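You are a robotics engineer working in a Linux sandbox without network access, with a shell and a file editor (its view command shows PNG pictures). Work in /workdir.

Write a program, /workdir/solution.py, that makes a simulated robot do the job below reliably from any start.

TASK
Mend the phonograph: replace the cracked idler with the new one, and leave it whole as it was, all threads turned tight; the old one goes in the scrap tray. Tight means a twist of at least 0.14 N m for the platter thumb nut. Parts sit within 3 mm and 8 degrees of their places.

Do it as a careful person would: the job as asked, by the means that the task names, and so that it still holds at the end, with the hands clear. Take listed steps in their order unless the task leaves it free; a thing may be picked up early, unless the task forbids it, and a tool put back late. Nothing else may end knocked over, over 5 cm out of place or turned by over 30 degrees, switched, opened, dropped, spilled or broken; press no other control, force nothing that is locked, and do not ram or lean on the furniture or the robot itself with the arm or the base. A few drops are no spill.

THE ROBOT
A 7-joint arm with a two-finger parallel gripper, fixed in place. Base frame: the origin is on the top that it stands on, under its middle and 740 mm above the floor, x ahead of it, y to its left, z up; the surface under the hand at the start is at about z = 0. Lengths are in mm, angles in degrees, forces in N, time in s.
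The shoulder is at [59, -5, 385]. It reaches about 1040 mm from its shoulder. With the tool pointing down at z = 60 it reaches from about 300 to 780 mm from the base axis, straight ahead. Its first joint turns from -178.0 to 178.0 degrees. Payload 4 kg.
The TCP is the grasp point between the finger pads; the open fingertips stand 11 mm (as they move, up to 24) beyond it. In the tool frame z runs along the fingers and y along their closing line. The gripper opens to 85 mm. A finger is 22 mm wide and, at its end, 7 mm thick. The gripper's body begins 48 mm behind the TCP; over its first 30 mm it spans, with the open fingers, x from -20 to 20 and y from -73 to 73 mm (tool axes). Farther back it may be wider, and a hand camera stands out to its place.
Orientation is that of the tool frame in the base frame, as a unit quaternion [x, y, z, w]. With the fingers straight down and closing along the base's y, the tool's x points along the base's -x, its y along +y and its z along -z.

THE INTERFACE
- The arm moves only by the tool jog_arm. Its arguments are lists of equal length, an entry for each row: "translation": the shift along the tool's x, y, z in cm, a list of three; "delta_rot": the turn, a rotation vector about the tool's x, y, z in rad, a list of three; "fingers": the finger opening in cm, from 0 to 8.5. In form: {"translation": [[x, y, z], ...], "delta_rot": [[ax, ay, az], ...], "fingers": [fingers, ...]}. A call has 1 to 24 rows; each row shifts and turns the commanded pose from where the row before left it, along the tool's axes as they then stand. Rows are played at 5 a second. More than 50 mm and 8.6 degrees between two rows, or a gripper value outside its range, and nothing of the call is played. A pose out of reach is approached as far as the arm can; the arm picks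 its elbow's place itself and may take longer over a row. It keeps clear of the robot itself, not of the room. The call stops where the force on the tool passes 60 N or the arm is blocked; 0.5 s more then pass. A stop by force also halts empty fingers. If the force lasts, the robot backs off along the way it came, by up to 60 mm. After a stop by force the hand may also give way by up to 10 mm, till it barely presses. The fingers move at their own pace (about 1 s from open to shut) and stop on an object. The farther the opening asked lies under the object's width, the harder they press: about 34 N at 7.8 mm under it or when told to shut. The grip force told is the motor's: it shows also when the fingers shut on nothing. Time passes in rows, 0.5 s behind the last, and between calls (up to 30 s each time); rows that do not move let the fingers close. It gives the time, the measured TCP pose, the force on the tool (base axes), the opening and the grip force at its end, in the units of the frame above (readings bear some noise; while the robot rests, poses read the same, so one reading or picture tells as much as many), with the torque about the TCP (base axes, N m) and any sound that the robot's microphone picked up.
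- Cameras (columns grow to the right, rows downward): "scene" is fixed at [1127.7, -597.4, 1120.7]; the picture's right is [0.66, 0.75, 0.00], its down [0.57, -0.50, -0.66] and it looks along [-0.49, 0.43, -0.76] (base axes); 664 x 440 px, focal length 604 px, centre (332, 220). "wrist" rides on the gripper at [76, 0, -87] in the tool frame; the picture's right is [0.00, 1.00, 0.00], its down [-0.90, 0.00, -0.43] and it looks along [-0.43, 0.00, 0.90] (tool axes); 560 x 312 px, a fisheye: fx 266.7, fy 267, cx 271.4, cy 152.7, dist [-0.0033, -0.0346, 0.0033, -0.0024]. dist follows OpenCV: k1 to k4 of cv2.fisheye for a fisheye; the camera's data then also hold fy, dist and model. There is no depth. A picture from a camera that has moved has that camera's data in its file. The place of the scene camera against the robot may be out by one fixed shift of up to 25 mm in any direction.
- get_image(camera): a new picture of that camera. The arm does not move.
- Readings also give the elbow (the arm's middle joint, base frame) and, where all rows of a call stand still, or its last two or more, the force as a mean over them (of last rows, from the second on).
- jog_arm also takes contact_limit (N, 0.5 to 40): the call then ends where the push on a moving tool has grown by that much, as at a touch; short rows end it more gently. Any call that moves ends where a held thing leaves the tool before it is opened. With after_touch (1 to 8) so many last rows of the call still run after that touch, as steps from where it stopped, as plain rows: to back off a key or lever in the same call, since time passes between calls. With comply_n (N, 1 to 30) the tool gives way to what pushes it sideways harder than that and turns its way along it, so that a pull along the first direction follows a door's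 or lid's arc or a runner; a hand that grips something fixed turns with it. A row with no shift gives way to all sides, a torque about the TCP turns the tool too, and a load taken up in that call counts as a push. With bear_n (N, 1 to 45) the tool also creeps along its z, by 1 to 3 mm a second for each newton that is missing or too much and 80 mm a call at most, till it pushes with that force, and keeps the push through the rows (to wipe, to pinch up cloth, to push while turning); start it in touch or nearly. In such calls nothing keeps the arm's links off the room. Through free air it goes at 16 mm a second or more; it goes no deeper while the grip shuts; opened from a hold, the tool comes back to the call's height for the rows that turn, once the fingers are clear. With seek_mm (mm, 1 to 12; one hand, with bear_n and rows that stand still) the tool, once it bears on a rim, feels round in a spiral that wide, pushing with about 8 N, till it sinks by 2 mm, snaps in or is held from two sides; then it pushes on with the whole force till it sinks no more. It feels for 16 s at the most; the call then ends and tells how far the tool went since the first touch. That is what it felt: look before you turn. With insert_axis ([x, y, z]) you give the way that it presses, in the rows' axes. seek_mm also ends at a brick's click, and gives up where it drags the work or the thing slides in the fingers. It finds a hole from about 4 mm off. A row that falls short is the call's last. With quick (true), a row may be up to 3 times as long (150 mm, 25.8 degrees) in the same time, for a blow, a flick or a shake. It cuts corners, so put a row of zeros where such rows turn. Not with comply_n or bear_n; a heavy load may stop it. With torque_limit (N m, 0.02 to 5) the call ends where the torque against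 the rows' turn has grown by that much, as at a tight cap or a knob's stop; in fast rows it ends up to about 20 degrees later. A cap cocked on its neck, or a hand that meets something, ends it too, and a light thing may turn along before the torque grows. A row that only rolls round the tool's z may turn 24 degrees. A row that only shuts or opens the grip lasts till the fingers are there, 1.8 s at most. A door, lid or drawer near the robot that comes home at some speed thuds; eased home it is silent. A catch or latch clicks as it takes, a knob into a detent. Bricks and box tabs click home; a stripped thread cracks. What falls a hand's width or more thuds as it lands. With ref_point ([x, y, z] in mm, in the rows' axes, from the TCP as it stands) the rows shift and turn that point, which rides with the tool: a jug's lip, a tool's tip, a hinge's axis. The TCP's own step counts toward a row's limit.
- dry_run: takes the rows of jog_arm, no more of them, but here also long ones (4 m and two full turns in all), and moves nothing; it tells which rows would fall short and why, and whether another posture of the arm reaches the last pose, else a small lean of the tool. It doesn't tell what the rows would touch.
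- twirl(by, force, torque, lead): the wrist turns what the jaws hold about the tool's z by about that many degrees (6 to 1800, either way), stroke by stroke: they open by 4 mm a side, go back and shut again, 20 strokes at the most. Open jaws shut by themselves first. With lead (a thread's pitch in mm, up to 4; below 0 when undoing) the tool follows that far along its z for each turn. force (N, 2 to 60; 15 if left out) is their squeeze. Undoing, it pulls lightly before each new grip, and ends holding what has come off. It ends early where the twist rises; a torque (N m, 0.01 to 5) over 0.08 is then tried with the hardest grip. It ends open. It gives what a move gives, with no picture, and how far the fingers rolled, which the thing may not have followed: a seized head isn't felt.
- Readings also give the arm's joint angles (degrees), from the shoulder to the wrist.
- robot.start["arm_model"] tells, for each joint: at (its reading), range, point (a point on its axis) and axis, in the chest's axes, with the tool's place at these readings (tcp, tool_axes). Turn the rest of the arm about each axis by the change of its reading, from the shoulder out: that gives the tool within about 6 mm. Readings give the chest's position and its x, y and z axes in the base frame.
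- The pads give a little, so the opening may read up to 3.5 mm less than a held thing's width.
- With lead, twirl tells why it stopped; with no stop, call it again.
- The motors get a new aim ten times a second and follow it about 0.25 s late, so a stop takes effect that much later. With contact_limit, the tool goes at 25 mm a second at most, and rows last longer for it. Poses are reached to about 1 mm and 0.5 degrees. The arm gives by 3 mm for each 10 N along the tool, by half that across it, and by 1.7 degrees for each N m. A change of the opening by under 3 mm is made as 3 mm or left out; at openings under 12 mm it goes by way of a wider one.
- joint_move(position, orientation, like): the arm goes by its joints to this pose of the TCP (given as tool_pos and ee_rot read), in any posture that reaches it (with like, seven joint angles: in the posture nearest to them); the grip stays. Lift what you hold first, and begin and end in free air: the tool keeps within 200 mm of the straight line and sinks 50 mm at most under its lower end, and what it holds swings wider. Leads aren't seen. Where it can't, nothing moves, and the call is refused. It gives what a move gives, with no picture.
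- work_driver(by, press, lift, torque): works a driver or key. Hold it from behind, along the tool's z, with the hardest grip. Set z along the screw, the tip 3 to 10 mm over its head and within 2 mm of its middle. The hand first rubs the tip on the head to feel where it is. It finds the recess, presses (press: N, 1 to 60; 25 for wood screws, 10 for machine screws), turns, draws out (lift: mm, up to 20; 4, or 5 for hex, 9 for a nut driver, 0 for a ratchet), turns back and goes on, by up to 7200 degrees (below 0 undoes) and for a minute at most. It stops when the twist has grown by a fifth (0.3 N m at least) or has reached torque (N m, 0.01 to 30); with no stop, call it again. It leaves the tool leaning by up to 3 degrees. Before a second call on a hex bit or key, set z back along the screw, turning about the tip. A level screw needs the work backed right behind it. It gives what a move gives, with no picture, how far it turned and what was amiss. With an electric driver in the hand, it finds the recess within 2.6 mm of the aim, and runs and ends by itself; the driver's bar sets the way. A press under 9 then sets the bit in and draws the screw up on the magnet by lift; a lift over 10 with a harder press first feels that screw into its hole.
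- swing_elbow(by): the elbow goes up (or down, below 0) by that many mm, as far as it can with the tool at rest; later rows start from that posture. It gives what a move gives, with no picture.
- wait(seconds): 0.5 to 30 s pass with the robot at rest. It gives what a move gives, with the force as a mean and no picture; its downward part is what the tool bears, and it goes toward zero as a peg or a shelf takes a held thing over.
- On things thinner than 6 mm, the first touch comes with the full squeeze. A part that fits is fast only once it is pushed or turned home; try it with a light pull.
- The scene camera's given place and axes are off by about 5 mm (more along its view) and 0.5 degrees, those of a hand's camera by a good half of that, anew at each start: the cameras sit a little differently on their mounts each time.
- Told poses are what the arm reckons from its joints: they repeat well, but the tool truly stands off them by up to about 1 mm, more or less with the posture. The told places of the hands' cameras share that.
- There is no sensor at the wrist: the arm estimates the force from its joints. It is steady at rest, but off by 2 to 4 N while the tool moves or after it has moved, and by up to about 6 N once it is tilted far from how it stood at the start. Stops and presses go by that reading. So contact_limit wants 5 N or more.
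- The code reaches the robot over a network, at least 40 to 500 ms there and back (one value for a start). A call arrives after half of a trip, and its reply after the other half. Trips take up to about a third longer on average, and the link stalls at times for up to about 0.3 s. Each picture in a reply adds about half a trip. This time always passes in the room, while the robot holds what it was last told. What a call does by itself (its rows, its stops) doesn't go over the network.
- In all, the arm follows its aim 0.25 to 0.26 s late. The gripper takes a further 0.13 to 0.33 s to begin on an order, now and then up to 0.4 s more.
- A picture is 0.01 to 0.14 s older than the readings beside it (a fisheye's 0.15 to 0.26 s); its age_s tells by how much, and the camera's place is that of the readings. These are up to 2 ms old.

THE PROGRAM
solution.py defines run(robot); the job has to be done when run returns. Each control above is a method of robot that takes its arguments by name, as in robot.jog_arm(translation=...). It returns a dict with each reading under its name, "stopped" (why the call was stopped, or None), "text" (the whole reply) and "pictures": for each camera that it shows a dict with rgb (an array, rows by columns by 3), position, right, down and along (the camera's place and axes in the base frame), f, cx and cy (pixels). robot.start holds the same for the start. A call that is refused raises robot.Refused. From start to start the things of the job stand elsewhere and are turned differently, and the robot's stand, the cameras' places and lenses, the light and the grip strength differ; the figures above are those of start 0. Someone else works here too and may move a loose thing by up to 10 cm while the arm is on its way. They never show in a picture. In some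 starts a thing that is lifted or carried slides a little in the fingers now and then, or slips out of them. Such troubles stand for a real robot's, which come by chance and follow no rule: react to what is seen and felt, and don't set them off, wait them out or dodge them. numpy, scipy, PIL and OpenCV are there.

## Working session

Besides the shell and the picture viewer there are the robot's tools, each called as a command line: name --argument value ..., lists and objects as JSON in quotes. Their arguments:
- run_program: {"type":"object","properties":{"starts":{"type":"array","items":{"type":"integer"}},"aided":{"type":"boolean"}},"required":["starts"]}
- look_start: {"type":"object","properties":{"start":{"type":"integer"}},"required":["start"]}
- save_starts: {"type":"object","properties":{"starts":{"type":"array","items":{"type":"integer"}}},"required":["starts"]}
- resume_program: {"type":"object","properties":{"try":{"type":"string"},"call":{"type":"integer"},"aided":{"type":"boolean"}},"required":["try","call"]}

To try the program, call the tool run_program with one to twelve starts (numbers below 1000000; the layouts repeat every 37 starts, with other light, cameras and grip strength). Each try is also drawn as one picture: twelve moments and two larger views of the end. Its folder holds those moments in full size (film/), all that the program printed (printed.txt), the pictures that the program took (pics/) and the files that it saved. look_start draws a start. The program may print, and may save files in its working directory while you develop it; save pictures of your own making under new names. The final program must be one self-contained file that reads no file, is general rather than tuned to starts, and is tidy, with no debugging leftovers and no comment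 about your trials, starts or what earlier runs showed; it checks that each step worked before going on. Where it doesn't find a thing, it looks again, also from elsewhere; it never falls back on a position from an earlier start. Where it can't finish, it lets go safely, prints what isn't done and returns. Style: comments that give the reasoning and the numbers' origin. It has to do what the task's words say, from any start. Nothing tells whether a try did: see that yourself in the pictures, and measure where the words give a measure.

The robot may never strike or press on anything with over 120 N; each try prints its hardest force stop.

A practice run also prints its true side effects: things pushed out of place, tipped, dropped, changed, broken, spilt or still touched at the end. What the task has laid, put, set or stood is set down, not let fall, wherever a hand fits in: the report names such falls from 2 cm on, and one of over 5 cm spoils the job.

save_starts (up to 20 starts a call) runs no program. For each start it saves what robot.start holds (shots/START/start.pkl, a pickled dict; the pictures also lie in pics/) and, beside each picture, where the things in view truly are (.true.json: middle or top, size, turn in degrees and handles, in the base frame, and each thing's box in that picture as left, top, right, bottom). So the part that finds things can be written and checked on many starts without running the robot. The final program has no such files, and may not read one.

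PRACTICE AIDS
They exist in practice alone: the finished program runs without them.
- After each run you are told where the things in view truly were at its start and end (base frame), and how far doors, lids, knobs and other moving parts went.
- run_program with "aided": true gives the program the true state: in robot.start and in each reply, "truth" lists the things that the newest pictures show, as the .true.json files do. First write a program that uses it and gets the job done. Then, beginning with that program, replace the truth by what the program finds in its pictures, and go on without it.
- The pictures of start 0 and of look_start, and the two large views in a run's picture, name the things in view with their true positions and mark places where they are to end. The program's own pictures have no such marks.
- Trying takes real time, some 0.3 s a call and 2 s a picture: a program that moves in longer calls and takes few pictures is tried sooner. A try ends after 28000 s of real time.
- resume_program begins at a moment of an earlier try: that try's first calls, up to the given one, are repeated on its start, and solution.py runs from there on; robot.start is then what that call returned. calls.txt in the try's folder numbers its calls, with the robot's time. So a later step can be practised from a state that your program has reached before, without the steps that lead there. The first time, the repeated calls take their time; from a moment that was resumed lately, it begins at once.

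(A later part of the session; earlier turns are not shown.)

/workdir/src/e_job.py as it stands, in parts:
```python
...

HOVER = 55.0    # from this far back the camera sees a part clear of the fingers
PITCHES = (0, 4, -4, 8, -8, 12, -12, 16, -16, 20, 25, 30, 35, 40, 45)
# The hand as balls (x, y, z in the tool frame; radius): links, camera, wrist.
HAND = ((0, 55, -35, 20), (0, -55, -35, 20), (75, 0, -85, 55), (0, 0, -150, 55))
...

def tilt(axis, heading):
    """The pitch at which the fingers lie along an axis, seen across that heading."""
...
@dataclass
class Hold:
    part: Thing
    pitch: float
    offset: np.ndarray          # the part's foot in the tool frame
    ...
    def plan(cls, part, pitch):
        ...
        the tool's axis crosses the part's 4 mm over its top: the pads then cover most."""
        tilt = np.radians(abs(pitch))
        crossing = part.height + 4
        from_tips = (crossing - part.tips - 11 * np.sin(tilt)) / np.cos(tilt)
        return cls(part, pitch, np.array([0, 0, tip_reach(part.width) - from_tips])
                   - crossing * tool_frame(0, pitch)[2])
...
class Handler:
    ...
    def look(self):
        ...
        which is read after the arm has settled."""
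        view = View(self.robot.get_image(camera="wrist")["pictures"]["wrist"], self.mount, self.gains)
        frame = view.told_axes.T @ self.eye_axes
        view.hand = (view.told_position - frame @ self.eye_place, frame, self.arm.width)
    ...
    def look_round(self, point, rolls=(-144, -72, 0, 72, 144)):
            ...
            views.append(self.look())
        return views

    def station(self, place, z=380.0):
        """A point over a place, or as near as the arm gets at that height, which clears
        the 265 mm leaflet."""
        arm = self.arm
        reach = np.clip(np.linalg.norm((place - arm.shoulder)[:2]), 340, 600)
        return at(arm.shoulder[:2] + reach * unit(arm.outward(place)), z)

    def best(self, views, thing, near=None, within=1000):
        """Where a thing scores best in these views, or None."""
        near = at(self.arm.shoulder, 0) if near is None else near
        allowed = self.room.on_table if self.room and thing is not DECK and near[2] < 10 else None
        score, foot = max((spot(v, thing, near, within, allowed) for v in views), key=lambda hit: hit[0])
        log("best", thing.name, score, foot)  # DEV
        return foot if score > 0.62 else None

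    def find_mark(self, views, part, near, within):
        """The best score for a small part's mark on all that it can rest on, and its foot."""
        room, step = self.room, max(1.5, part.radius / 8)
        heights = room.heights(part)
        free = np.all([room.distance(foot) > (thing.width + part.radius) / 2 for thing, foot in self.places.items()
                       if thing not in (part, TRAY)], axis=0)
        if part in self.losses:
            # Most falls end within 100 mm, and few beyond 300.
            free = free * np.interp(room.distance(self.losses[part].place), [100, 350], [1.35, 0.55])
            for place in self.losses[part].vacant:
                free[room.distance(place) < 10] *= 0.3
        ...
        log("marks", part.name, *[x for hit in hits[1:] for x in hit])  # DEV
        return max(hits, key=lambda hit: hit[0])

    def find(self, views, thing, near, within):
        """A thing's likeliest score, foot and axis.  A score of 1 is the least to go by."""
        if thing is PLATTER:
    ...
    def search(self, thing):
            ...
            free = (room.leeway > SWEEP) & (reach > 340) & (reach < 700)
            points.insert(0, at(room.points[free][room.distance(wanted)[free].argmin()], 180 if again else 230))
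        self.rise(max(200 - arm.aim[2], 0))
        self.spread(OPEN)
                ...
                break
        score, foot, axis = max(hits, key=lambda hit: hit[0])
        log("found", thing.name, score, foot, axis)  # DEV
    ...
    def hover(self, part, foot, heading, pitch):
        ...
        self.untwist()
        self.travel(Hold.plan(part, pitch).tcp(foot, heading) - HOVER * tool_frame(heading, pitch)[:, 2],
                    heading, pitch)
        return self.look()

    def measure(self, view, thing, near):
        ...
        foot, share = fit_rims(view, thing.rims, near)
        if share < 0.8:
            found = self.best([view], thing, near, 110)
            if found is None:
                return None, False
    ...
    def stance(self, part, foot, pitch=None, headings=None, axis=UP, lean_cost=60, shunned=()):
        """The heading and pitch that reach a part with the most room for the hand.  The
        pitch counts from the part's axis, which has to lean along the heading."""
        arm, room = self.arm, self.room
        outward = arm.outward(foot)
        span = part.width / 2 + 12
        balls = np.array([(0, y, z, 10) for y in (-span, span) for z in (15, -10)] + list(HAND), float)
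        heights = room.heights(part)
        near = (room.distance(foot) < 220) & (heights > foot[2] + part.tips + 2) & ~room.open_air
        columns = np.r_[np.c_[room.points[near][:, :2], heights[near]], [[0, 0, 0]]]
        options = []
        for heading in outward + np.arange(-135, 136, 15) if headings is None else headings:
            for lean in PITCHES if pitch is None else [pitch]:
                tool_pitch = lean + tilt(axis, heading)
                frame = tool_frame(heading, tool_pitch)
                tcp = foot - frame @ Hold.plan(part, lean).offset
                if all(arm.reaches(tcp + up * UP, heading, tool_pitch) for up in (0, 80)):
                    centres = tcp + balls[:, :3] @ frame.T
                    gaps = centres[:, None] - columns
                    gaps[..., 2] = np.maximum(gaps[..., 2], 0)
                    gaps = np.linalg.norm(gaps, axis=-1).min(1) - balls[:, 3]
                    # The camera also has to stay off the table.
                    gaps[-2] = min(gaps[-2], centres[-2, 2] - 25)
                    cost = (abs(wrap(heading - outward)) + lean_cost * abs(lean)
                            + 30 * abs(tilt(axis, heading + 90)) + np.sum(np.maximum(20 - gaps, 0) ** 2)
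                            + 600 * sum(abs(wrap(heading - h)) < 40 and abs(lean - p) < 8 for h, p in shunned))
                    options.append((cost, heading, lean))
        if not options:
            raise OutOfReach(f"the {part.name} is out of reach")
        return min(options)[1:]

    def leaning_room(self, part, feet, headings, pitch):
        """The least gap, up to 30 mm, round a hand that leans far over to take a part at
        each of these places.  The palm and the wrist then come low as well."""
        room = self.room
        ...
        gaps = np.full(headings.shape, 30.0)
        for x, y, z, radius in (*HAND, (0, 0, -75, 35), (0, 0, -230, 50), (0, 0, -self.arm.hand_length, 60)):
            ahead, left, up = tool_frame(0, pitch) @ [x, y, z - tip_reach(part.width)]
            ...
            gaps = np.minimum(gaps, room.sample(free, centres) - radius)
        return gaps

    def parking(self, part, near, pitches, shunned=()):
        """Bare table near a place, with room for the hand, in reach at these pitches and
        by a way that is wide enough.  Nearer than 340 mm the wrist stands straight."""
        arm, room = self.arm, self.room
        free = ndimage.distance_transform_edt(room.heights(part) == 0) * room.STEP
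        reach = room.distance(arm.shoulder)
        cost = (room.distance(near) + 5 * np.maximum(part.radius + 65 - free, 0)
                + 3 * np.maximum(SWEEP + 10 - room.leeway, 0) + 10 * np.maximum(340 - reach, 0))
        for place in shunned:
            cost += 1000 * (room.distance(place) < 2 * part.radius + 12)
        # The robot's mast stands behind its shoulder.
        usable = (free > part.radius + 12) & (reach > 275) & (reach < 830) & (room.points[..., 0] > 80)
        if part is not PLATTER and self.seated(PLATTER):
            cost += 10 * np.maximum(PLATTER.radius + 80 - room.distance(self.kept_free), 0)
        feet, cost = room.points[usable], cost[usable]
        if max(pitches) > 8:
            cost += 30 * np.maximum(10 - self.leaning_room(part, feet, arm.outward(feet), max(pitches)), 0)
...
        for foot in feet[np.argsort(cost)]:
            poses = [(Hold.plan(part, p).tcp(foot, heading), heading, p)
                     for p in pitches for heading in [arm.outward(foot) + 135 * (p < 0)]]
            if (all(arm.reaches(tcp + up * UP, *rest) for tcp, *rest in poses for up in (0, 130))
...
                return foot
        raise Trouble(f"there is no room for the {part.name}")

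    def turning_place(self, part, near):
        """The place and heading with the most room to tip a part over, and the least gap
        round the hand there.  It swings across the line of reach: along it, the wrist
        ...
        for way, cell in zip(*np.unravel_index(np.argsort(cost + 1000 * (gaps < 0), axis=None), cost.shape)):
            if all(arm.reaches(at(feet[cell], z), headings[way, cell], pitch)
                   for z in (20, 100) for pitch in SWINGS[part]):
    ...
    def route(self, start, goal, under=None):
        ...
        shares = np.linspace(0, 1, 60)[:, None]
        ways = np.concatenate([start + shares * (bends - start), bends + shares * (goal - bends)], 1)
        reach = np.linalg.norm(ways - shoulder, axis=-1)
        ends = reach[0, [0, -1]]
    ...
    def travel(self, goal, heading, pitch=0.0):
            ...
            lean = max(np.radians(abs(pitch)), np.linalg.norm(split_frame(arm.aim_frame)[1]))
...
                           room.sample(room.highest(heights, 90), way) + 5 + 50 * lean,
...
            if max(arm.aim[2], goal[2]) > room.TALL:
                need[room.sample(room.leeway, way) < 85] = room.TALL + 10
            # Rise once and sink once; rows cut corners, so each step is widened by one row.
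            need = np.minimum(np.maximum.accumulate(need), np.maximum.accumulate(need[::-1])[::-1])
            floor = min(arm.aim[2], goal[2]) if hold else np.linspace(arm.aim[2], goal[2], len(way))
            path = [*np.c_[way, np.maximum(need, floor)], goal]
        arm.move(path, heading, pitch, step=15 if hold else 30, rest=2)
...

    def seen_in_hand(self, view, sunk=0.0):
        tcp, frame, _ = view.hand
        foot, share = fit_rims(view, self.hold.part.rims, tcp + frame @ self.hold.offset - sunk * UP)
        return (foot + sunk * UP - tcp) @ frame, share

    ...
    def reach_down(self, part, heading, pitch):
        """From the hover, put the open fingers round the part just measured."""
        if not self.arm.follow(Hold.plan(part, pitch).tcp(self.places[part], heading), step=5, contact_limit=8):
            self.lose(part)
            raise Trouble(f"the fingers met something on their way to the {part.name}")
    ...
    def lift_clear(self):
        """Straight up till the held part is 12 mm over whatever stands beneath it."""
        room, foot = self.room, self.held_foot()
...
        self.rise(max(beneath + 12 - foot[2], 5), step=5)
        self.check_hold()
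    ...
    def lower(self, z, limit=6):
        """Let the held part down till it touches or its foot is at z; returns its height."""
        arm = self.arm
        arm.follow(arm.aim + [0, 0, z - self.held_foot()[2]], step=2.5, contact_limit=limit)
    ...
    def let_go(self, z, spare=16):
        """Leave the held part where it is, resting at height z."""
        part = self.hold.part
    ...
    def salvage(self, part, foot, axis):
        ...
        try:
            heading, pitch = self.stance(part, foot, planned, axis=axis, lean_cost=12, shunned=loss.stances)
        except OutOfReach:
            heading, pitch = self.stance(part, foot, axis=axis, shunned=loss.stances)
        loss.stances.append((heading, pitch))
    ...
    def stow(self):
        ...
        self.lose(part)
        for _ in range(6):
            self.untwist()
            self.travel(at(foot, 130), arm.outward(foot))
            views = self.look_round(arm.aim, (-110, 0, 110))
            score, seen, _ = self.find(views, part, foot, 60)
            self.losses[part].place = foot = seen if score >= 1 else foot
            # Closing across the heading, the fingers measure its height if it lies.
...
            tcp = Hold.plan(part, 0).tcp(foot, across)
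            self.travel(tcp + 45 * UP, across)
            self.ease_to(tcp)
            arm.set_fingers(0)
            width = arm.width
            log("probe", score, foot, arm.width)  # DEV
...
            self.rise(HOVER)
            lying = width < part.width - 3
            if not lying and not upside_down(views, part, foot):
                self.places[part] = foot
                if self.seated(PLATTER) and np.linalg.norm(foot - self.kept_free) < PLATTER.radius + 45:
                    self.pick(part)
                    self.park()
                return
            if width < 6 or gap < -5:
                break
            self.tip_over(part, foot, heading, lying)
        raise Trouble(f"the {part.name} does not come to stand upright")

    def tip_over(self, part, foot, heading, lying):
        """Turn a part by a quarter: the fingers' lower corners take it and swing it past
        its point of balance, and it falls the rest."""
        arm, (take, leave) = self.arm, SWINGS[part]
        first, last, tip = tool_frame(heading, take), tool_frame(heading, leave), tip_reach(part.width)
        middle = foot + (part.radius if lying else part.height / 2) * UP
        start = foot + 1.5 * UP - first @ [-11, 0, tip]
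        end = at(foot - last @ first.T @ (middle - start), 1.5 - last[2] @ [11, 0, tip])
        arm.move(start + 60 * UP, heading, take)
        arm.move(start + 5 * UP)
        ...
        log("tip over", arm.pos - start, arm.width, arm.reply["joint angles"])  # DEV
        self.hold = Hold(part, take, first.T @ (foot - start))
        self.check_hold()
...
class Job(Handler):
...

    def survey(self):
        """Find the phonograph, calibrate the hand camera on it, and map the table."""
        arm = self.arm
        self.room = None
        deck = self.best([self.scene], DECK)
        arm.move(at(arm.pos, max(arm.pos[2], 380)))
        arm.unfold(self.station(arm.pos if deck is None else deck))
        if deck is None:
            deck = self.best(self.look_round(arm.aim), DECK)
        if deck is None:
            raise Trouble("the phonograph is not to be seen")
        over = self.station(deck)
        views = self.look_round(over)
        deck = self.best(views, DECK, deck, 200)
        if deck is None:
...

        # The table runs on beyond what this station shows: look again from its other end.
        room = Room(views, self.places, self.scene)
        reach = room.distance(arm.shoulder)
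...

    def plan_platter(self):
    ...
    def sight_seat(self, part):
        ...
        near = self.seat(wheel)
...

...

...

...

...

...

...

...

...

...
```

```bash
cd /workdir && python - <<'EOF'
exec(open('ed.py').read())
sub(J,'''class Hold:
    part: Thing''','''class Hold:
    """How a part sits in the fingers: it stands upright when the tool has this pitch."""
    part: Thing''')
sub(J,'''        tilt = np.radians(abs(pitch))
        crossing = part.height + 4
        from_tips = (crossing - part.tips - 11 * np.sin(tilt)) / np.cos(tilt)
''','''        lean = np.radians(abs(pitch))
        crossing = part.height + 4
        from_tips = (crossing - part.tips - HALF_FINGER * np.sin(lean)) / np.cos(lean)
''')
sub(J,'''HOVER = 55.0    # from this far back the camera sees a part clear of the fingers
''','''HOVER = 55.0    # from this far back the camera sees a part clear of the fingers
HALF_FINGER = 11.0
''')
sub(J,'''        view = View(self.robot.get_image(camera="wrist")["pictures"]["wrist"], self.mount, self.gains)
''','''        picture = self.robot.get_image(camera="wrist")["pictures"]["wrist"]
        view = View(picture, self.mount, self.gains)
''')
between(J,'''        allowed = self.room.on_table if''','''        log("best"''','''        on_table = self.room and thing is not DECK and near[2] < 10
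        allowed = self.room.on_table if on_table else None
        score, foot = max((spot(view, thing, near, within, allowed) for view in views), key=first)
''')
sub(J,'''def tilt(axis, heading):''','''def first(items):
    return items[0]


def tilt(axis, heading):''')
sub(J,'return max(hits, key=lambda hit: hit[0])','return max(hits, key=first)')
sub(J,'score, foot, axis = max(hits, key=lambda hit: hit[0])','score, foot, axis = max(hits, key=first)')
between(J,'''        free = np.all([room.distance(foot) >''','''            for place in self.losses[part].vacant''','''        free = np.all([room.distance(foot) > (thing.width + part.radius) / 2
                       for thing, foot in self.places.items() if thing not in (part, TRAY)], axis=0)
        if part in self.losses:
            # A part that falls from a hand's height, or is moved, mostly stays within 100 mm.
            free = free * np.interp(room.distance(self.losses[part].place), [100, 350], [1.35, 0.55])
''')
sub(J,'''free = free * np.interp(room.distance(self.losses[part].place), [100, 350], [1.35, 0.55])''','''distance = room.distance(self.losses[part].place)
            free = free * np.interp(distance, [100, 350], [1.35, 0.55])''')
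sub(J,'''        """A thing's likeliest score, foot and axis.  A score of 1 is the least to go by."""''','''        """A thing's likeliest score, foot and axis.  A score of 1 is the least to go by,
        and 2 leaves no doubt."""''')
sub(J,'''            points.insert(0, at(room.points[free][room.distance(wanted)[free].argmin()], 180 if again else 230))
''','''            nearest = room.points[free][room.distance(wanted)[free].argmin()]
            points.insert(0, at(nearest, 180 if again else 230))
''')
sub(J,'''        self.travel(Hold.plan(part, pitch).tcp(foot, heading) - HOVER * tool_frame(heading, pitch)[:, 2],
                    heading, pitch)
''','''        tcp = Hold.plan(part, pitch).tcp(foot, heading)
        self.travel(tcp - HOVER * tool_frame(heading, pitch)[:, 2], heading, pitch)
''')
sub(J,'''        if share < 0.8:
            found =''','''        if share < 0.8:
            # Someone may have moved it by up to 100 mm.
            found =''')
between(J,'''        """The heading and pitch that reach a part with the most room''','''    def leaning_room''','''        """The heading and pitch that reach a part with the most room for the hand.  The
        pitch counts from the part's axis, which has to lean along the heading.  Costs are
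        in degrees of roll: a gap of 20 mm is free, one of 0 costs as much as a lean of 7."""
        arm, room = self.arm, self.room
        outward = arm.outward(foot)
        span = part.width / 2 + 12
        balls = np.array([(0, y, z, 10) for y in (-span, span) for z in (15, -10)] + list(HAND))
        heights = room.heights(part)
        near = (room.distance(foot) < 220) & (heights > foot[2] + part.tips + 2) & ~room.open_air
        columns = np.r_[np.c_[room.points[near][:, :2], heights[near]], [[0, 0, 0]]]
        options = []
        for heading in outward + np.arange(-135, 136, 15) if headings is None else headings:
            for lean in PITCHES if pitch is None else [pitch]:
                tool_pitch = lean + tilt(axis, heading)
                frame = tool_frame(heading, tool_pitch)
                tcp = foot - frame @ Hold.plan(part, lean).offset
                if not all(arm.reaches(tcp + up * UP, heading, tool_pitch) for up in (0, 80)):
                    continue
                centres = tcp + balls[:, :3] @ frame.T
                gaps = centres[:, None] - columns
                gaps[..., 2] = np.maximum(gaps[..., 2], 0)
                gaps = np.linalg.norm(gaps, axis=-1).min(1) - balls[:, 3]
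                # The camera also has to stay off the table.
                gaps[-2] = min(gaps[-2], centres[-2, 2] - 25)
                misses = sum(abs(wrap(heading - h)) < 40 and abs(lean - p) < 8 for h, p in shunned)
                cost = (abs(wrap(heading - outward)) + lean_cost * abs(lean) + 600 * misses
                        + 30 * abs(tilt(axis, heading + 90)) + sum(np.maximum(20 - gaps, 0) ** 2))
                options.append((cost, heading, lean))
        if not options:
            raise OutOfReach(f"the {part.name} is out of reach")
        return min(options)[1:]

''')
between(J,'''        for x, y, z, radius in (*HAND, (0, 0, -75''','''        return gaps''','''        wrist = (0, 0, -self.arm.hand_length, 60)
        for x, y, z, radius in (*HAND, (0, 0, -75, 35), (0, 0, -230, 50), wrist):
            ahead, left, up = tool_frame(0, pitch) @ [x, y, z - tip_reach(part.width)]
            free = room.clearance(heights > max(part.tips + up - radius, 0))
            offsets = np.moveaxis(ahead * unit(headings) + left * unit(headings + 90), 0, -1)
            gaps = np.minimum(gaps, room.sample(free, feet[:, :2] + offsets) - radius)
''')
between(J,'''        by a way that is wide enough.  Nearer than''','''        raise Trouble(f"there is no room for the {part.name}")

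    def turning''','''        by a way that is wide enough.  Nearer than 340 mm the wrist stands straight.
        Costs are in mm of detour."""
        arm, room = self.arm, self.room
        free = room.clearance(room.heights(part) > 0)
        reach = room.distance(arm.shoulder)
        cost = (room.distance(near) + 5 * np.maximum(part.radius + 65 - free, 0)
                + 3 * np.maximum(SWEEP + 10 - room.leeway, 0) + 10 * np.maximum(340 - reach, 0))
        for place in shunned:
            cost += 1000 * (room.distance(place) < 2 * part.radius + 12)
        if part is not PLATTER and self.seated(PLATTER):
            cost += 10 * np.maximum(PLATTER.radius + 80 - room.distance(self.kept_free), 0)
        # The robot's mast stands behind its shoulder.
        usable = ((free > part.radius + 12) & (reach > 275) & (reach < 830)
                  & (room.points[..., 0] > 80))
        feet, cost = room.points[usable], cost[usable]
        if max(pitches) > 8:
            gaps = self.leaning_room(part, feet, arm.outward(feet), max(pitches))
            cost += 30 * np.maximum(10 - gaps, 0)
        width = min(part.radius + 15, room.sample(room.leeway, near))
        for foot in feet[np.argsort(cost)]:
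            poses = [(Hold.plan(part, p).tcp(foot, heading), heading, p)
                     for p in pitches for heading in [arm.outward(foot) + 135 * (p < 0)]]
            if (all(arm.reaches(tcp + up * UP, *rest) for tcp, *rest in poses for up in (0, 130))
                    and room.sample(room.leeway, self.route(near[:2], foot[:2])).min() >= width):
                return foot
''')
between(J,'''        free = ndimage.distance_transform_edt(room.heights(part) == 0) * room.STEP
        usable = (reach > 340)''','''            if all(arm.reaches(at(feet[cell], z)''','''        free = room.clearance(room.heights(part) > 0)
        usable = (reach > 340) & (reach < 700) & (free > part.radius + 25)
        feet = room.points[usable]
        headings = arm.outward(feet) + np.c_[[-120, -105, -90, -75, 75, 90, 105, 120]]
        gaps = np.minimum(*(self.leaning_room(part, feet, headings, p) for p in SWINGS[part]))
        # The part moves by up to 30 mm as it topples.
        cost = (room.distance(near) + 4 * np.maximum(430 - reach, 0)
                + 20 * np.maximum(part.radius + 50 - free, 0))
        cost = cost[usable] - 30 * gaps + 1000 * (gaps < 0)
        for way, cell in zip(*np.unravel_index(np.argsort(cost, axis=None), cost.shape)):
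''')
sub(J,'''        ways = np.concatenate([start + shares * (bends - start), bends + shares * (goal - bends)], 1)
''','''        ways = np.hstack([start + shares * (bends - start), bends + shares * (goal - bends)])
''')
sub(J,'''            floor = min(arm.aim[2], goal[2]) if hold else np.linspace(arm.aim[2], goal[2], len(way))
''','''            floor = min(arm.aim[2], goal[2]) if hold else np.linspace(arm.aim[2], goal[2], len(way))
''')
sub(J,'''            # Rise once and sink once; rows cut corners, so each step is widened by one row.
''','''            # Rise once and sink once.
''')
sub(J,'''        foot, share = fit_rims(view, self.hold.part.rims, tcp + frame @ self.hold.offset - sunk * UP)
''','''        expected = tcp + frame @ self.hold.offset - sunk * UP
        foot, share = fit_rims(view, self.hold.part.rims, expected)
''')
sub(J,'''    def seen_in_hand(self, view, sunk=0.0):
''','''    def seen_in_hand(self, view, sunk=0.0):
        """The held part's foot in the tool frame, sought that much lower than it was taken."""
''')
sub(J,'''        if not self.arm.follow(Hold.plan(part, pitch).tcp(self.places[part], heading), step=5, contact_limit=8):
''','''        tcp = Hold.plan(part, pitch).tcp(self.places[part], heading)
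        if not self.arm.follow(tcp, step=5, contact_limit=8):
''')
sub(J,'''        room, foot = self.room, self.held_foot()
        beneath = room.sample(room.highest(room.heights(self.hold.part), self.hold.part.radius + 5), foot)
''','''        room, part, foot = self.room, self.hold.part, self.held_foot()
        beneath = room.sample(room.highest(room.heights(part), part.radius + 5), foot)
''')
sub(J,'''        """Let the held part down till it touches or its foot is at z; returns its height."""''','''        """Let the held part down till it touches or its foot is at z; returns its height.
        The force reading is off by up to 4 N on the move, so 6 N is the lightest touch."""''')
sub(J,'''        """Leave the held part where it is, resting at height z."""''','''        """Leave the held part where it is, resting at height z.  The fingers open only
        `spare` wider than it, so as to meet nothing beside it."""''')
sub(J,'''            heading, pitch = self.stance(part, foot, planned, axis=axis, lean_cost=12, shunned=loss.stances)
''','''            heading, pitch = self.stance(part, foot, planned, axis=axis, lean_cost=12,
                                         shunned=loss.stances)
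''')
between(J,'''        for _ in range(6):
            self.untwist()''','''    def tip_over''','''        for _ in range(6):
            self.untwist()
            self.travel(at(foot, 130), arm.outward(foot))
            views = self.look_round(arm.aim, (-110, 0, 110))
            score, seen, _ = self.find(views, part, foot, 60)
            self.losses[part].place = foot = seen if score >= 1 else foot
            # Closing across the heading, the fingers measure its height if it lies.
            width = self.gauge(part, foot, across)
            lying = width < part.width - 3
            if not lying and not upside_down(views, part, foot):
                break
            if width < 6 or gap < -5:
                raise Trouble(f"the {part.name} cannot be tipped over where it is")
            self.tip_over(part, foot, heading, lying)
        else:
            raise Trouble(f"the {part.name} does not come to stand upright")
        self.places[part] = foot
        if self.seated(PLATTER) and np.linalg.norm(foot - self.kept_free) < PLATTER.radius + 45:
            self.pick(part)
            self.park()

    def gauge(self, part, foot, heading):
        """Close the fingers on a part for a moment; returns its width between them."""
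        arm, tcp = self.arm, Hold.plan(part, 0).tcp(foot, heading)
        self.spread(part.width + 16)
        self.travel(tcp + 45 * UP, heading)
        self.ease_to(tcp)
        arm.set_fingers(0)
        width = arm.width
        log("probe", foot, arm.width)  # DEV
        self.spread(part.width + 12)
        self.rise(HOVER)
        return width

''')
between(J,'''        first, last, tip = tool_frame(heading, take)''','''        arm.move(start + 60 * UP''','''        before, after = tool_frame(heading, take), tool_frame(heading, leave)
        tip = tip_reach(part.width)
        middle = foot + (part.radius if lying else part.height / 2) * UP
        # At both ends of the swing the lower corners are 1.5 mm over the table.
        start = foot + 1.5 * UP - before @ [-HALF_FINGER, 0, tip]
        end = at(foot - after @ before.T @ (middle - start), 1.5 - after[2] @ [HALF_FINGER, 0, tip])
''')
sub(J,'Hold(part, take, first.T @ (foot - start))','Hold(part, take, before.T @ (foot - start))')
# survey in two
sub(J,'''    def survey(self):
        """Find the phonograph, calibrate the hand camera on it, and map the table."""
        arm = self.arm
        self.room = None
''','''    def survey(self):
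        self.room = None
        self.map_table(self.find_deck())
        self.stances[NUT] = self.arm.outward(self.spindle), 0
        self.plan_platter()

    def find_deck(self):
        """Find the phonograph and calibrate the hand camera on it.  The scene camera only
        gives the first hint: it may be 25 mm out.  Returns the pictures from high up."""
        arm = self.arm
''')
sub(J,'''        over = self.station(deck)
        views = self.look_round(over)
''','''        self.stations = [self.station(deck)]
        views = self.look_round(self.stations[0])
''')
between(J,'''
        # The table runs on beyond what''','''    def plan_platter''','''        return views

    def map_table(self, views):
        """The table runs on beyond what these views show: look again from its other end."""
        arm, room = self.arm, Room(views, self.places, self.scene)
        reach = room.distance(arm.shoulder)
        low, high = (650, 900) if room.sample(reach, self.spindle) < 500 else (200, 450)
        other_end = room.points[(room.fixed == 0) & (reach > low) & (reach < high)]
        self.stations.append(self.station(other_end.mean(0)))
        arm.move(at(arm.aim, 310))
        views = views + self.look_round(self.stations[1])
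        for thing in (TRAY, NEW_IDLER):
            foot = self.best(views, thing)
            if foot is not None:
                self.places[thing] = foot
            self.room = Room(views, self.places, self.scene)
        dump_room(self)  # DEV

''')
between(J,'''        wheel = DECK if part in (PLATTER, NUT) else''','''            near = near if foot is None''','''        idler = OLD_IDLER if self.seated(OLD_IDLER) else NEW_IDLER
        wheel = DECK if part in (PLATTER, NUT) else idler
        near = self.seat(wheel)
        for _ in range(3):
            view = self.hover(part, at(near, SEAT[part]), *self.stances[part])
            foot, sure = self.measure(view, wheel, near)
            if sure:
                setattr(self, "spindle" if wheel is DECK else "stud", foot[:2])
                return
''')
sub(J,'''        """Pull (1) or push (-1) along a pin till `done` or 48 N.  The arm bends aside
        under such a load, by 0.15 mm for each newton; up to 3 mm of that are taken out
        step by step.  Far out the arm is soft, and may need 30 mm of lead."""''','''        """Pull (1) or push (-1) along a pin till `done` or 48 N; a push fit takes 45 at
        most.  The arm bends aside under such a load, by 0.15 mm for each newton; up to 3 mm
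        of that are taken out step by step.  Far out it is soft, and may need 30 mm of lead."""''')
sub(J,'''                arm.follow(arm.aim, rest=2, bear_n=8, seek_mm=5, insert_axis=(-arm.frame[2]).tolist())
''','''                down = (-arm.frame[2]).tolist()
                arm.follow(arm.aim, rest=2, bear_n=8, seek_mm=5, insert_axis=down)
''')
sub(J,'''        """Fetch a part and slide it over its pin till its foot is `rest` over the seat."""''','''        """Fetch a part and slide it over its pin till its foot is `rest` over the seat,
        or within `play` of that."""''')
sub(J,'''    def unscrew(self):
''','''    def unscrew(self):
        """Eight strokes take the nut off; the rest allow for grips that slip."""
''')
sub(J,'''    def clear_away(self, part):
''','''    def clear_away(self, part):
        """Take a part off, park it, and see that it stands there."""
''')
sub(J,'''    def find_stud(self):
        point = at(self.spindle, 200)
        self.travel(point, self.arm.outward(point))
        foot = self.best(self.look_round(point, (-45, 45)), OLD_IDLER, at(self.spindle, SEAT[OLD_IDLER]), 85)
''','''    def find_stud(self):
        """The cracked idler sits on its stud somewhere under the platter's place."""
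        point = at(self.spindle, 200)
        self.travel(point, self.arm.outward(point))
        views = self.look_round(point, (-45, 45))
        foot = self.best(views, OLD_IDLER, at(self.spindle, SEAT[OLD_IDLER]), PLATTER.radius)
''')
between(J,'''    def scrapped(self):''','''    def fit_new_idler''','''    def scrapped(self):
        """In the tray, the idler's middle is at most 45 mm from the tray's."""
        return (TRAY in self.places and OLD_IDLER in self.places
                and np.linalg.norm((self.places[OLD_IDLER] - self.places[TRAY])[:2]) < 45)

    def scrap_old_idler(self):
        if TRAY not in self.places:
            self.search(TRAY)
        if self.scrapped():
            return
        if self.seated(OLD_IDLER):
            self.take_off(OLD_IDLER)
        else:
            self.pick(OLD_IDLER)
        heading = self.approach_tray()
        self.carry(at(self.places[TRAY], TRAY.height + 10), heading)
        # The table lies 4 mm under the tray's floor, and its rim 18 mm over it.
        if not -2.5 < self.lower(-2) - TRAY_FLOOR < 12:
            raise Trouble("the cracked idler does not meet the tray's floor")
        self.let_go(0, spare=9)
        self.rise(50, rest=2)
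        view = self.sight_tray()
        foot = self.best([view], OLD_IDLER, at(self.places[TRAY], TRAY_FLOOR), 60)
        if foot is not None:
            self.places[OLD_IDLER] = at(foot, 0)
        if foot is None or not self.scrapped():
            self.lose(OLD_IDLER)
            raise Trouble("the cracked idler is not in the tray")

    def approach_tray(self):
        """Bring the held idler near the tray and sight that anew; returns the heading."""
        for _ in range(3):
            tray = self.places[TRAY]
            heading, pitch = self.stance(OLD_IDLER, at(tray, TRAY_FLOOR))
            # A lean of 16 degrees leaves the idler's middle 6 mm to settle.
            if abs(pitch - self.hold.pitch) > 16:
                self.park(pitch)
                self.pick(OLD_IDLER, pitch)
            self.hold.pitch = pitch
            # From a little way back the held idler does not hide the tray.
            self.carry(at(tray[:2] - 35 * unit(heading), 50), heading)
            self.sight_tray()
            if np.linalg.norm(self.places[TRAY] - tray) < 20:
                break
        return heading

    def sight_tray(self):
        view = self.look()
        foot = self.best([view], TRAY, self.places[TRAY], 130)
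        if foot is None:
            self.lose(TRAY)
            raise Trouble("the scrap tray has gone from its place")
        self.places[TRAY] = foot
        return view

''')
sub(J,'''    def start_nut(self):
        arm = self.arm
''','''    def start_nut(self):
        """Set the nut on the spindle and give it its first stroke in the same grip."""
        arm = self.arm
''')
sub(J,'''        """Run the nut down till the fingers slip on it, at about 0.25 N m."""''','''        """Run the nut down till the fingers slip on it, at about 0.25 N m.  Its top has to
        be down by then, or the twist was that of a crossed thread."""''')
sub(J,'''    print("Not done: " + ", ".join(name for name, _ in steps) if steps else "The phonograph is mended.")''','''    if steps:
        print("Not done:", ", ".join(name for name, _ in steps))
    else:
        print("The phonograph is mended.")''')
sub(J,'''def run(robot):
''','''def run(robot):
''')
EOF
awk 'length($0)>100 && !/# DEV$/{print FILENAME":"FNR": "$0}' src/e_job.py; grep -n "first" src/*.py | grep -v '#\|"""'
```

```text
src/e_job.py:389:                            room.sample(room.highest(heights, SWEEP), way) - 20 + 110 * lean], axis=0)
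src/b_arm.py:110:        first, lean = split_frame(self.aim_frame)
src/b_arm.py:124:        frames = [Rot.from_rotvec(lean + s * swing).as_matrix() @ tool_frame(first + s * turn)
src/e_job.py:16:def first(items):
src/e_job.py:120:        score, foot = max((spot(view, thing, near, within, allowed) for view in views), key=first)
src/e_job.py:154:        return max(hits, key=first)
src/e_job.py:201:        score, foot, axis = max(hits, key=first)
```

```bash
cd /workdir && python - <<'EOF'
exec(open('ed.py').read())
s=open(J).read().replace('key=first','key=by_score').replace('def first(items):\n    return items[0]','def by_score(hit):\n    return hit[0]'); open(J,'w').write(s)
sub(J,'''        score, foot = max((spot(view, thing, near, within, allowed) for view in views), key=by_score)
''','''        score, foot = max((spot(v, thing, near, within, allowed) for v in views), key=by_score)
''')
between(J,'''            need = np.max([room.sample(under, way)''','''            if max(arm.aim[2], goal[2]) > room.TALL''','''            links, camera = (room.sample(room.highest(heights, r), way) for r in (90, SWEEP))
            need = np.max([room.sample(under, way) + drop + 10 * lean,
                           links + 5 + 50 * lean, camera - 20 + 110 * lean], axis=0)
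''')
between(J,'''    def map_table(self, views):''','''    def plan_platter''','''    def map_table(self, views):
        """The table runs on beyond what these views show: look again from its other end,
        and while the tray or the new idler is missing, from where the hand has not been."""
        arm, room = self.arm, Room(views, self.places, self.scene)
        reach = room.distance(arm.shoulder)
        low, high = (650, 900) if room.sample(reach, self.spindle) < 500 else (200, 450)
        place = room.points[(room.fixed == 0) & (reach > low) & (reach < high)].mean(0)
        arm.move(at(arm.aim, 310))
        for _ in range(3):
            self.stations.append(self.station(place))
            views = views + self.look_round(self.stations[-1])
            for thing in (TRAY, NEW_IDLER):
                foot = self.best(views, thing)
                if foot is not None:
                    self.places[thing] = foot
                self.room = room = Room(views, self.places, self.scene)
            if TRAY in self.places and NEW_IDLER in self.places:
                break
            unseen = np.min([room.distance(point) for point in self.stations], axis=0)
            usable = (room.leeway > 85) & (reach > 340) & (reach < 600)
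            place = room.points[usable][unseen[usable].argmax()]
        dump_room(self)  # DEV

''')
EOF
awk 'length($0)>100 && !/# DEV$/{print FILENAME":"FNR": "$0}' src/e_job.py; python build.py dev && python - <<'EOF'
import ast,builtins,symtable
s=open('solution.py').read()
# undefined globals
t=symtable.symtable(s,'s','exec'); top={x.get_name() for x in t.get_symbols() if x.is_assigned() or x.is_imported() or x.is_namespace()}
def walk(t):
    for x in t.get_symbols():
        if x.is_global() and x.is_referenced() and x.get_name() not in top and not hasattr(builtins,x.get_name()): print('undefined',t.get_name(),x.get_name())
        if t.get_type()=='function' and x.is_local() and x.is_assigned() and not x.is_referenced() and not x.is_parameter() and x.get_name()!='_' and not any(x.get_name() in c.get_identifiers() for c in t.get_children()): print('unused',t.get_name(),x.get_name())
        if t.get_type()=='function' and x.is_local() and x.get_name() in top: print('shadow',t.get_name(),x.get_name())
    for c in t.get_children(): walk(c)
walk(t)
EOF
sed -i 's/room\.read(/room.sample(/g; s/\br\.read(\(.\)/r.sample(\1/g' ff4.py tp3.py; timeout 550 python ff4.py 2>&1 | tail -5
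```

```text
unused follow first
unused genexpr radius
unused spot_tray votes
unused spot_tray cells
unused mat_colour ring
unused check_slide view
```

```bash
cd /workdir && cat ff4.py | head -30
```

```text
import oj
from oj import *
import time
cs=cases()+[('032_start5',221,CAP,np.array([395,-22,82.]),105,None)]
for r,k,part,c,t,near in cs:
    if part.name not in sys.argv[1:]: continue
    job=job_at(r,k) if r[:3]!='032' else job_at('031_start5',209); job.places.pop(part,None); vs=far(r,k); job.losses[part]=Loss(near if near is not None else c)
    if job.stud is None and part not in (NUT,PLATTER): job.stud=job.places[OLD_IDLER][:2]
    s,f,a=job.find(vs,part,at(vs[0].hand[0],230),368)
    if f is None: print(r[9:],k,part.name[:3],int(c[2]),t,'NONE'); continue
    e=f+a*part.height/2-c
    print(r[9:],k,part.name[:3],'%d %d'%(c[2],t),'%.1f'%s,'!!'+str(np.round(e).astype(int)) if np.abs(e).max()>4 else '',flush=True)
```

run_program --starts '[58,62,63,64,65,66,67,68,70,71,72,73]'

```text
start 58: the program ran to its end; ended at 596 s after 303 calls; force stops 0; side effects: none; picture: runs/042_start58/film.png
truly, at the start (base frame, mm): phonograph deck middle [448.0, 99.0, 61.0], turned 10.0 degrees; new idler middle [652.0, -39.0, 6.0], turned -161.0 degrees; phonograph platter middle [419.0, 93.0, 87.0], turned 10.0 degrees; platter thumb nut middle [419.0, 93.0, 120.0], turned 10.0 degrees; scrap tray top [779.0, 85.0, 4.0], turned 21.0 degrees
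truly, at the end (base frame, mm): phonograph deck middle [448.0, 99.0, 61.0], turned 10.0 degrees; phonograph platter middle [419.0, 93.0, 87.0], turned 11.0 degrees; platter thumb nut middle [419.0, 93.0, 120.0], turned 85.0 degrees; cracked idler middle [778.0, 83.0, 10.0], turned -161.0 degrees; scrap tray top [779.0, 85.0, 4.0], turned 21.0 degrees; phonograph leaflet middle [485.0, 371.0, 133.0], turned 0.0 degrees; scrap tray middle [779.0, 85.0, 11.0], turned 21.0 degrees
The phonograph is mended.

start 62: the program ran to its end; ended at 718 s after 332 calls; force stops 0; side effects: none; picture: runs/042_start62/film.png
truly, at the start (base frame, mm): phonograph deck middle [397.0, 23.0, 61.0], turned -28.0 degrees; new idler middle [665.0, -98.0, 6.0], turned 30.0 degrees; phonograph platter middle [370.0, 37.0, 87.0], turned -28.0 degrees; platter thumb nut middle [370.0, 37.0, 120.0], turned -28.0 degrees; scrap tray top [710.0, 75.0, 4.0], turned 14.0 degrees
truly, at the end (base frame, mm): phonograph deck middle [397.0, 23.0, 61.0], turned -28.0 degrees; phonograph platter middle [371.0, 37.0, 87.0], turned -32.0 degrees; platter thumb nut middle [370.0, 37.0, 120.0], turned 46.0 degrees; cracked idler middle [709.0, 75.0, 10.0], turned 108.0 degrees; scrap tray top [711.0, 75.0, 4.0], turned 14.0 degrees; phonograph leaflet middle [525.0, 341.0, 133.0], turned 9.0 degrees; scrap tray middle [711.0, 75.0, 11.0], turned 14.0 degrees
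The phonograph is mended.

start 63: the program ran to its end; ended at 632 s after 302 calls; force stops 0; side effects: none; picture: runs/042_start63/film.png
truly, at the start (base frame, mm): phonograph deck middle [305.0, -268.0, 61.0], turned -24.0 degrees; new idler middle [382.0, -525.0, 6.0], turned 169.0 degrees; phonograph platter middle [277.0, -256.0, 87.0], turned -24.0 degrees; platter thumb nut middle [277.0, -256.0, 120.0], turned -24.0 degrees; scrap tray top [528.0, -416.0, 4.0], turned -13.0 degrees
truly, at the end (base frame, mm): phonograph deck middle [305.0, -268.0, 61.0], turned -24.0 degrees; phonograph platter middle [277.0, -256.0, 87.0], turned -16.0 degrees; platter thumb nut middle [277.0, -256.0, 120.0], turned 50.0 degrees; cracked idler middle [527.0, -414.0, 10.0], turned 91.0 degrees; scrap tray top [528.0, -416.0, 4.0], turned -13.0 degrees; phonograph leaflet middle [544.0, -90.0, 133.0], turned -43.0 degrees; scrap tray middle [528.0, -416.0, 11.0], turned -13.0 degrees
The phonograph is mended.

start 64: the program ran to its end; ended at 635 s after 298 calls; force stops 0; side effects: none; picture: runs/042_start64/film.png
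truly, at the start (base frame, mm): phonograph deck middle [447.0, 2.0, 61.0], turned 0.0 degrees; new idler middle [698.0, -129.0, 6.0], turned -26.0 degrees; phonograph platter middle [417.0, 2.0, 87.0], turned 0.0 degrees; platter thumb nut middle [417.0, 2.0, 120.0], turned 0.0 degrees; scrap tray top [784.0, -10.0, 4.0], turned -159.0 degrees; phonograph leaflet middle [643.0, 254.0, 133.0], turned 1.0 degrees
truly, at the end (base frame, mm): phonograph deck middle [447.0, 2.0, 61.0], turned 0.0 degrees; phonograph platter middle [417.0, 2.0, 87.0], turned 1.0 degrees; platter thumb nut middle [417.0, 2.0, 120.0], turned 77.0 degrees; cracked idler middle [784.0, -10.0, 10.0], turned 101.0 degrees; scrap tray top [785.0, -10.0, 4.0], turned -159.0 degrees; phonograph leaflet middle [643.0, 254.0, 133.0], turned 1.0 degrees; scrap tray middle [785.0, -10.0, 11.0], turned -159.0 degrees
The phonograph is mended.

start 65: the program ran to its end; ended at 555 s after 306 calls; force stops 0; side effects: none; picture: runs/042_start65/film.png
truly, at the start (base frame, mm): phonograph deck middle [461.0, 25.0, 61.0], turned -24.0 degrees; new idler middle [725.0, -132.0, 6.0], turned 14.0 degrees; phonograph platter middle [434.0, 37.0, 87.0], turned -24.0 degrees; platter thumb nut middle [434.0, 37.0, 120.0], turned -24.0 degrees; scrap tray top [767.0, -13.0, 4.0], turned -9.0 degrees; phonograph leaflet middle [634.0, 345.0, 133.0], turned 3.0 degrees
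truly, at the end (base frame, mm): phonograph deck middle [461.0, 25.0, 61.0], turned -24.0 degrees; phonograph platter middle [433.0, 37.0, 87.0], turned -24.0 degrees; platter thumb nut middle [434.0, 37.0, 120.0], turned 39.0 degrees; cracked idler middle [765.0, -12.0, 10.0], turned 116.0 degrees; scrap tray top [767.0, -13.0, 4.0], turned -9.0 degrees; phonograph leaflet middle [634.0, 345.0, 133.0], turned 3.0 degrees; scrap tray middle [767.0, -13.0, 11.0], turned -9.0 degrees
The phonograph is mended.

start 66: the program ran to its end; ended at 571 s after 304 calls; force stops 0; side effects: none; picture: runs/042_start66/film.png
truly, at the start (base frame, mm): phonograph deck middle [350.0, 218.0, 61.0], turned -1.0 degrees; new idler middle [656.0, 338.0, 6.0], turned 108.0 degrees; phonograph platter middle [320.0, 218.0, 87.0], turned -1.0 degrees; platter thumb nut middle [320.0, 218.0, 120.0], turned -1.0 degrees; scrap tray top [517.0, 464.0, 4.0], turned 49.0 degrees; phonograph leaflet middle [242.0, 547.0, 133.0], turned 50.0 degrees; scrap tray middle [517.0, 464.0, 11.0], turned 49.0 degrees
truly, at the end (base frame, mm): phonograph deck middle [350.0, 218.0, 61.0], turned -1.0 degrees; phonograph platter middle [320.0, 218.0, 87.0], turned 0.0 degrees; platter thumb nut middle [320.0, 218.0, 120.0], turned 71.0 degrees; cracked idler middle [515.0, 463.0, 10.0], turned -170.0 degrees; scrap tray top [517.0, 464.0, 4.0], turned 49.0 degrees; phonograph leaflet middle [242.0, 547.0, 133.0], turned 50.0 degrees; scrap tray middle [517.0, 464.0, 11.0], turned 49.0 degrees
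The phonograph is mended.

start 67: the program ran to its end; ended at 605 s after 315 calls; force stops 0; side effects: none; picture: runs/042_start67/film.png
truly, at the start (base frame, mm): phonograph deck middle [444.0, -73.0, 61.0], turned -21.0 degrees; new idler middle [662.0, -254.0, 6.0], turned 177.0 degrees; phonograph platter middle [416.0, -62.0, 87.0], turned -21.0 degrees; platter thumb nut middle [416.0, -62.0, 120.0], turned -21.0 degrees; scrap tray top [736.0, -72.0, 4.0], turned 33.0 degrees; phonograph leaflet middle [547.0, 254.0, 133.0], turned 0.0 degrees
truly, at the end (base frame, mm): phonograph deck middle [444.0, -73.0, 61.0], turned -21.0 degrees; phonograph platter middle [416.0, -62.0, 87.0], turned -18.0 degrees; platter thumb nut middle [416.0, -62.0, 120.0], turned 45.0 degrees; cracked idler middle [734.0, -72.0, 10.0], turned 170.0 degrees; scrap tray top [736.0, -72.0, 4.0], turned 33.0 degrees; phonograph leaflet middle [547.0, 254.0, 133.0], turned 0.0 degrees; scrap tray middle [736.0, -72.0, 11.0], turned 33.0 degrees
The phonograph is mended.

start 68: the program ran to its end; ended at 684 s after 309 calls; force stops 0; side effects: none; picture: runs/042_start68/film.png
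truly, at the start (base frame, mm): phonograph deck middle [407.0, 62.0, 61.0], turned -5.0 degrees; new idler middle [396.0, -97.0, 6.0], turned -106.0 degrees; phonograph platter middle [377.0, 65.0, 87.0], turned -5.0 degrees; platter thumb nut middle [377.0, 65.0, 120.0], turned -5.0 degrees; scrap tray top [663.0, -44.0, 4.0], turned 106.0 degrees; phonograph leaflet middle [503.0, 346.0, 133.0], turned 4.0 degrees
truly, at the end (base frame, mm): phonograph deck middle [407.0, 62.0, 61.0], turned -5.0 degrees; phonograph platter middle [377.0, 65.0, 87.0], turned -5.0 degrees; platter thumb nut middle [377.0, 65.0, 120.0], turned 67.0 degrees; cracked idler middle [663.0, -44.0, 10.0], turned 142.0 degrees; scrap tray top [663.0, -44.0, 4.0], turned 106.0 degrees; phonograph leaflet middle [503.0, 346.0, 133.0], turned 4.0 degrees; scrap tray middle [663.0, -44.0, 11.0], turned 106.0 degrees
The phonograph is mended.

start 70: the program ran to its end; ended at 704 s after 349 calls; force stops 0; side effects: none; picture: runs/042_start70/film.png
truly, at the start (base frame, mm): phonograph deck middle [434.0, -128.0, 61.0], turned -4.0 degrees; new idler middle [826.0, -277.0, 6.0], turned 162.0 degrees; phonograph platter middle [404.0, -126.0, 87.0], turned -4.0 degrees; platter thumb nut middle [404.0, -126.0, 120.0], turned -4.0 degrees; scrap tray top [741.0, -109.0, 4.0], turned -89.0 degrees
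truly, at the end (base frame, mm): phonograph deck middle [433.0, -128.0, 61.0], turned -5.0 degrees; phonograph platter middle [403.0, -126.0, 87.0], turned -3.0 degrees; platter thumb nut middle [403.0, -126.0, 120.0], turned 66.0 degrees; cracked idler middle [742.0, -108.0, 10.0], turned 137.0 degrees; scrap tray top [741.0, -109.0, 4.0], turned -89.0 degrees; phonograph leaflet middle [589.0, 164.0, 133.0], turned 5.0 degrees; scrap tray middle [741.0, -109.0, 11.0], turned -89.0 degrees
Trouble: the cap has turned in the fingers
The phonograph is mended.

start 71: the program ran to its end; ended at 605 s after 334 calls; force stops 0; side effects: none; picture: runs/042_start71/film.png
truly, at the start (base frame, mm): phonograph deck middle [260.0, -337.0, 61.0], turned -82.0 degrees; new idler middle [369.0, -644.0, 6.0], turned 40.0 degrees; phonograph platter middle [256.0, -307.0, 87.0], turned -82.0 degrees; platter thumb nut middle [256.0, -307.0, 120.0], turned -82.0 degrees; scrap tray top [480.0, -530.0, 4.0], turned -118.0 degrees; phonograph leaflet middle [659.0, -269.0, 133.0], turned -45.0 degrees; scrap tray middle [480.0, -530.0, 11.0], turned -118.0 degrees
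truly, at the end (base frame, mm): phonograph deck middle [259.0, -336.0, 61.0], turned -82.0 degrees; phonograph platter middle [255.0, -307.0, 87.0], turned -114.0 degrees; platter thumb nut middle [255.0, -307.0, 120.0], turned -7.0 degrees; cracked idler middle [480.0, -528.0, 10.0], turned 78.0 degrees; scrap tray top [480.0, -531.0, 4.0], turned -118.0 degrees; scrap tray middle [480.0, -531.0, 11.0], turned -118.0 degrees; phonograph leaflet middle [659.0, -269.0, 133.0], turned -45.0 degrees
Trouble: a move fell short: stopped in row 11: the held thing left the tool; the commanded pose is now the measured one
Trouble: the platter slipped out of the fingers
The phonograph is mended.

start 72: the program ran to its end; ended at 657 s after 315 calls; force stops 0; side effects: none; picture: runs/042_start72/film.png
truly, at the start (base frame, mm): phonograph deck middle [460.0, 35.0, 61.0], turned -7.0 degrees; new idler middle [862.0, -75.0, 6.0], turned 157.0 degrees; phonograph platter middle [431.0, 39.0, 87.0], turned -7.0 degrees; platter thumb nut middle [431.0, 39.0, 120.0], turned -7.0 degrees; scrap tray top [732.0, 13.0, 4.0], turned 99.0 degrees; phonograph leaflet middle [608.0, 318.0, 133.0], turned -3.0 degrees
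truly, at the end (base frame, mm): phonograph deck middle [460.0, 36.0, 61.0], turned -7.0 degrees; phonograph platter middle [431.0, 40.0, 87.0], turned -6.0 degrees; platter thumb nut middle [431.0, 39.0, 120.0], turned 48.0 degrees; cracked idler middle [731.0, 13.0, 10.0], turned 103.0 degrees; scrap tray top [733.0, 13.0, 4.0], turned 98.0 degrees; phonograph leaflet middle [608.0, 318.0, 133.0], turned -3.0 degrees; scrap tray middle [733.0, 13.0, 11.0], turned 98.0 degrees
The phonograph is mended.

start 73: the program ran to its end; ended at 594 s after 304 calls; force stops 0; side effects: none; picture: runs/042_start73/film.png
truly, at the start (base frame, mm): phonograph deck middle [383.0, -69.0, 61.0], turned 14.0 degrees; new idler middle [463.0, -252.0, 6.0], turned 132.0 degrees; phonograph platter middle [354.0, -76.0, 87.0], turned 14.0 degrees; platter thumb nut middle [354.0, -76.0, 120.0], turned 14.0 degrees; scrap tray top [660.0, -145.0, 4.0], turned 37.0 degrees; phonograph leaflet middle [415.0, 231.0, 133.0], turned -11.0 degrees
truly, at the end (base frame, mm): phonograph deck middle [383.0, -69.0, 61.0], turned 14.0 degrees; phonograph platter middle [354.0, -77.0, 87.0], turned 12.0 degrees; platter thumb nut middle [354.0, -76.0, 120.0], turned 84.0 degrees; cracked idler middle [659.0, -143.0, 10.0], turned 102.0 degrees; scrap tray top [660.0, -145.0, 4.0], turned 37.0 degrees; phonograph leaflet middle [415.0, 231.0, 133.0], turned -11.0 degrees; scrap tray middle [660.0, -145.0, 11.0], turned 37.0 degrees
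The phonograph is mended.
```

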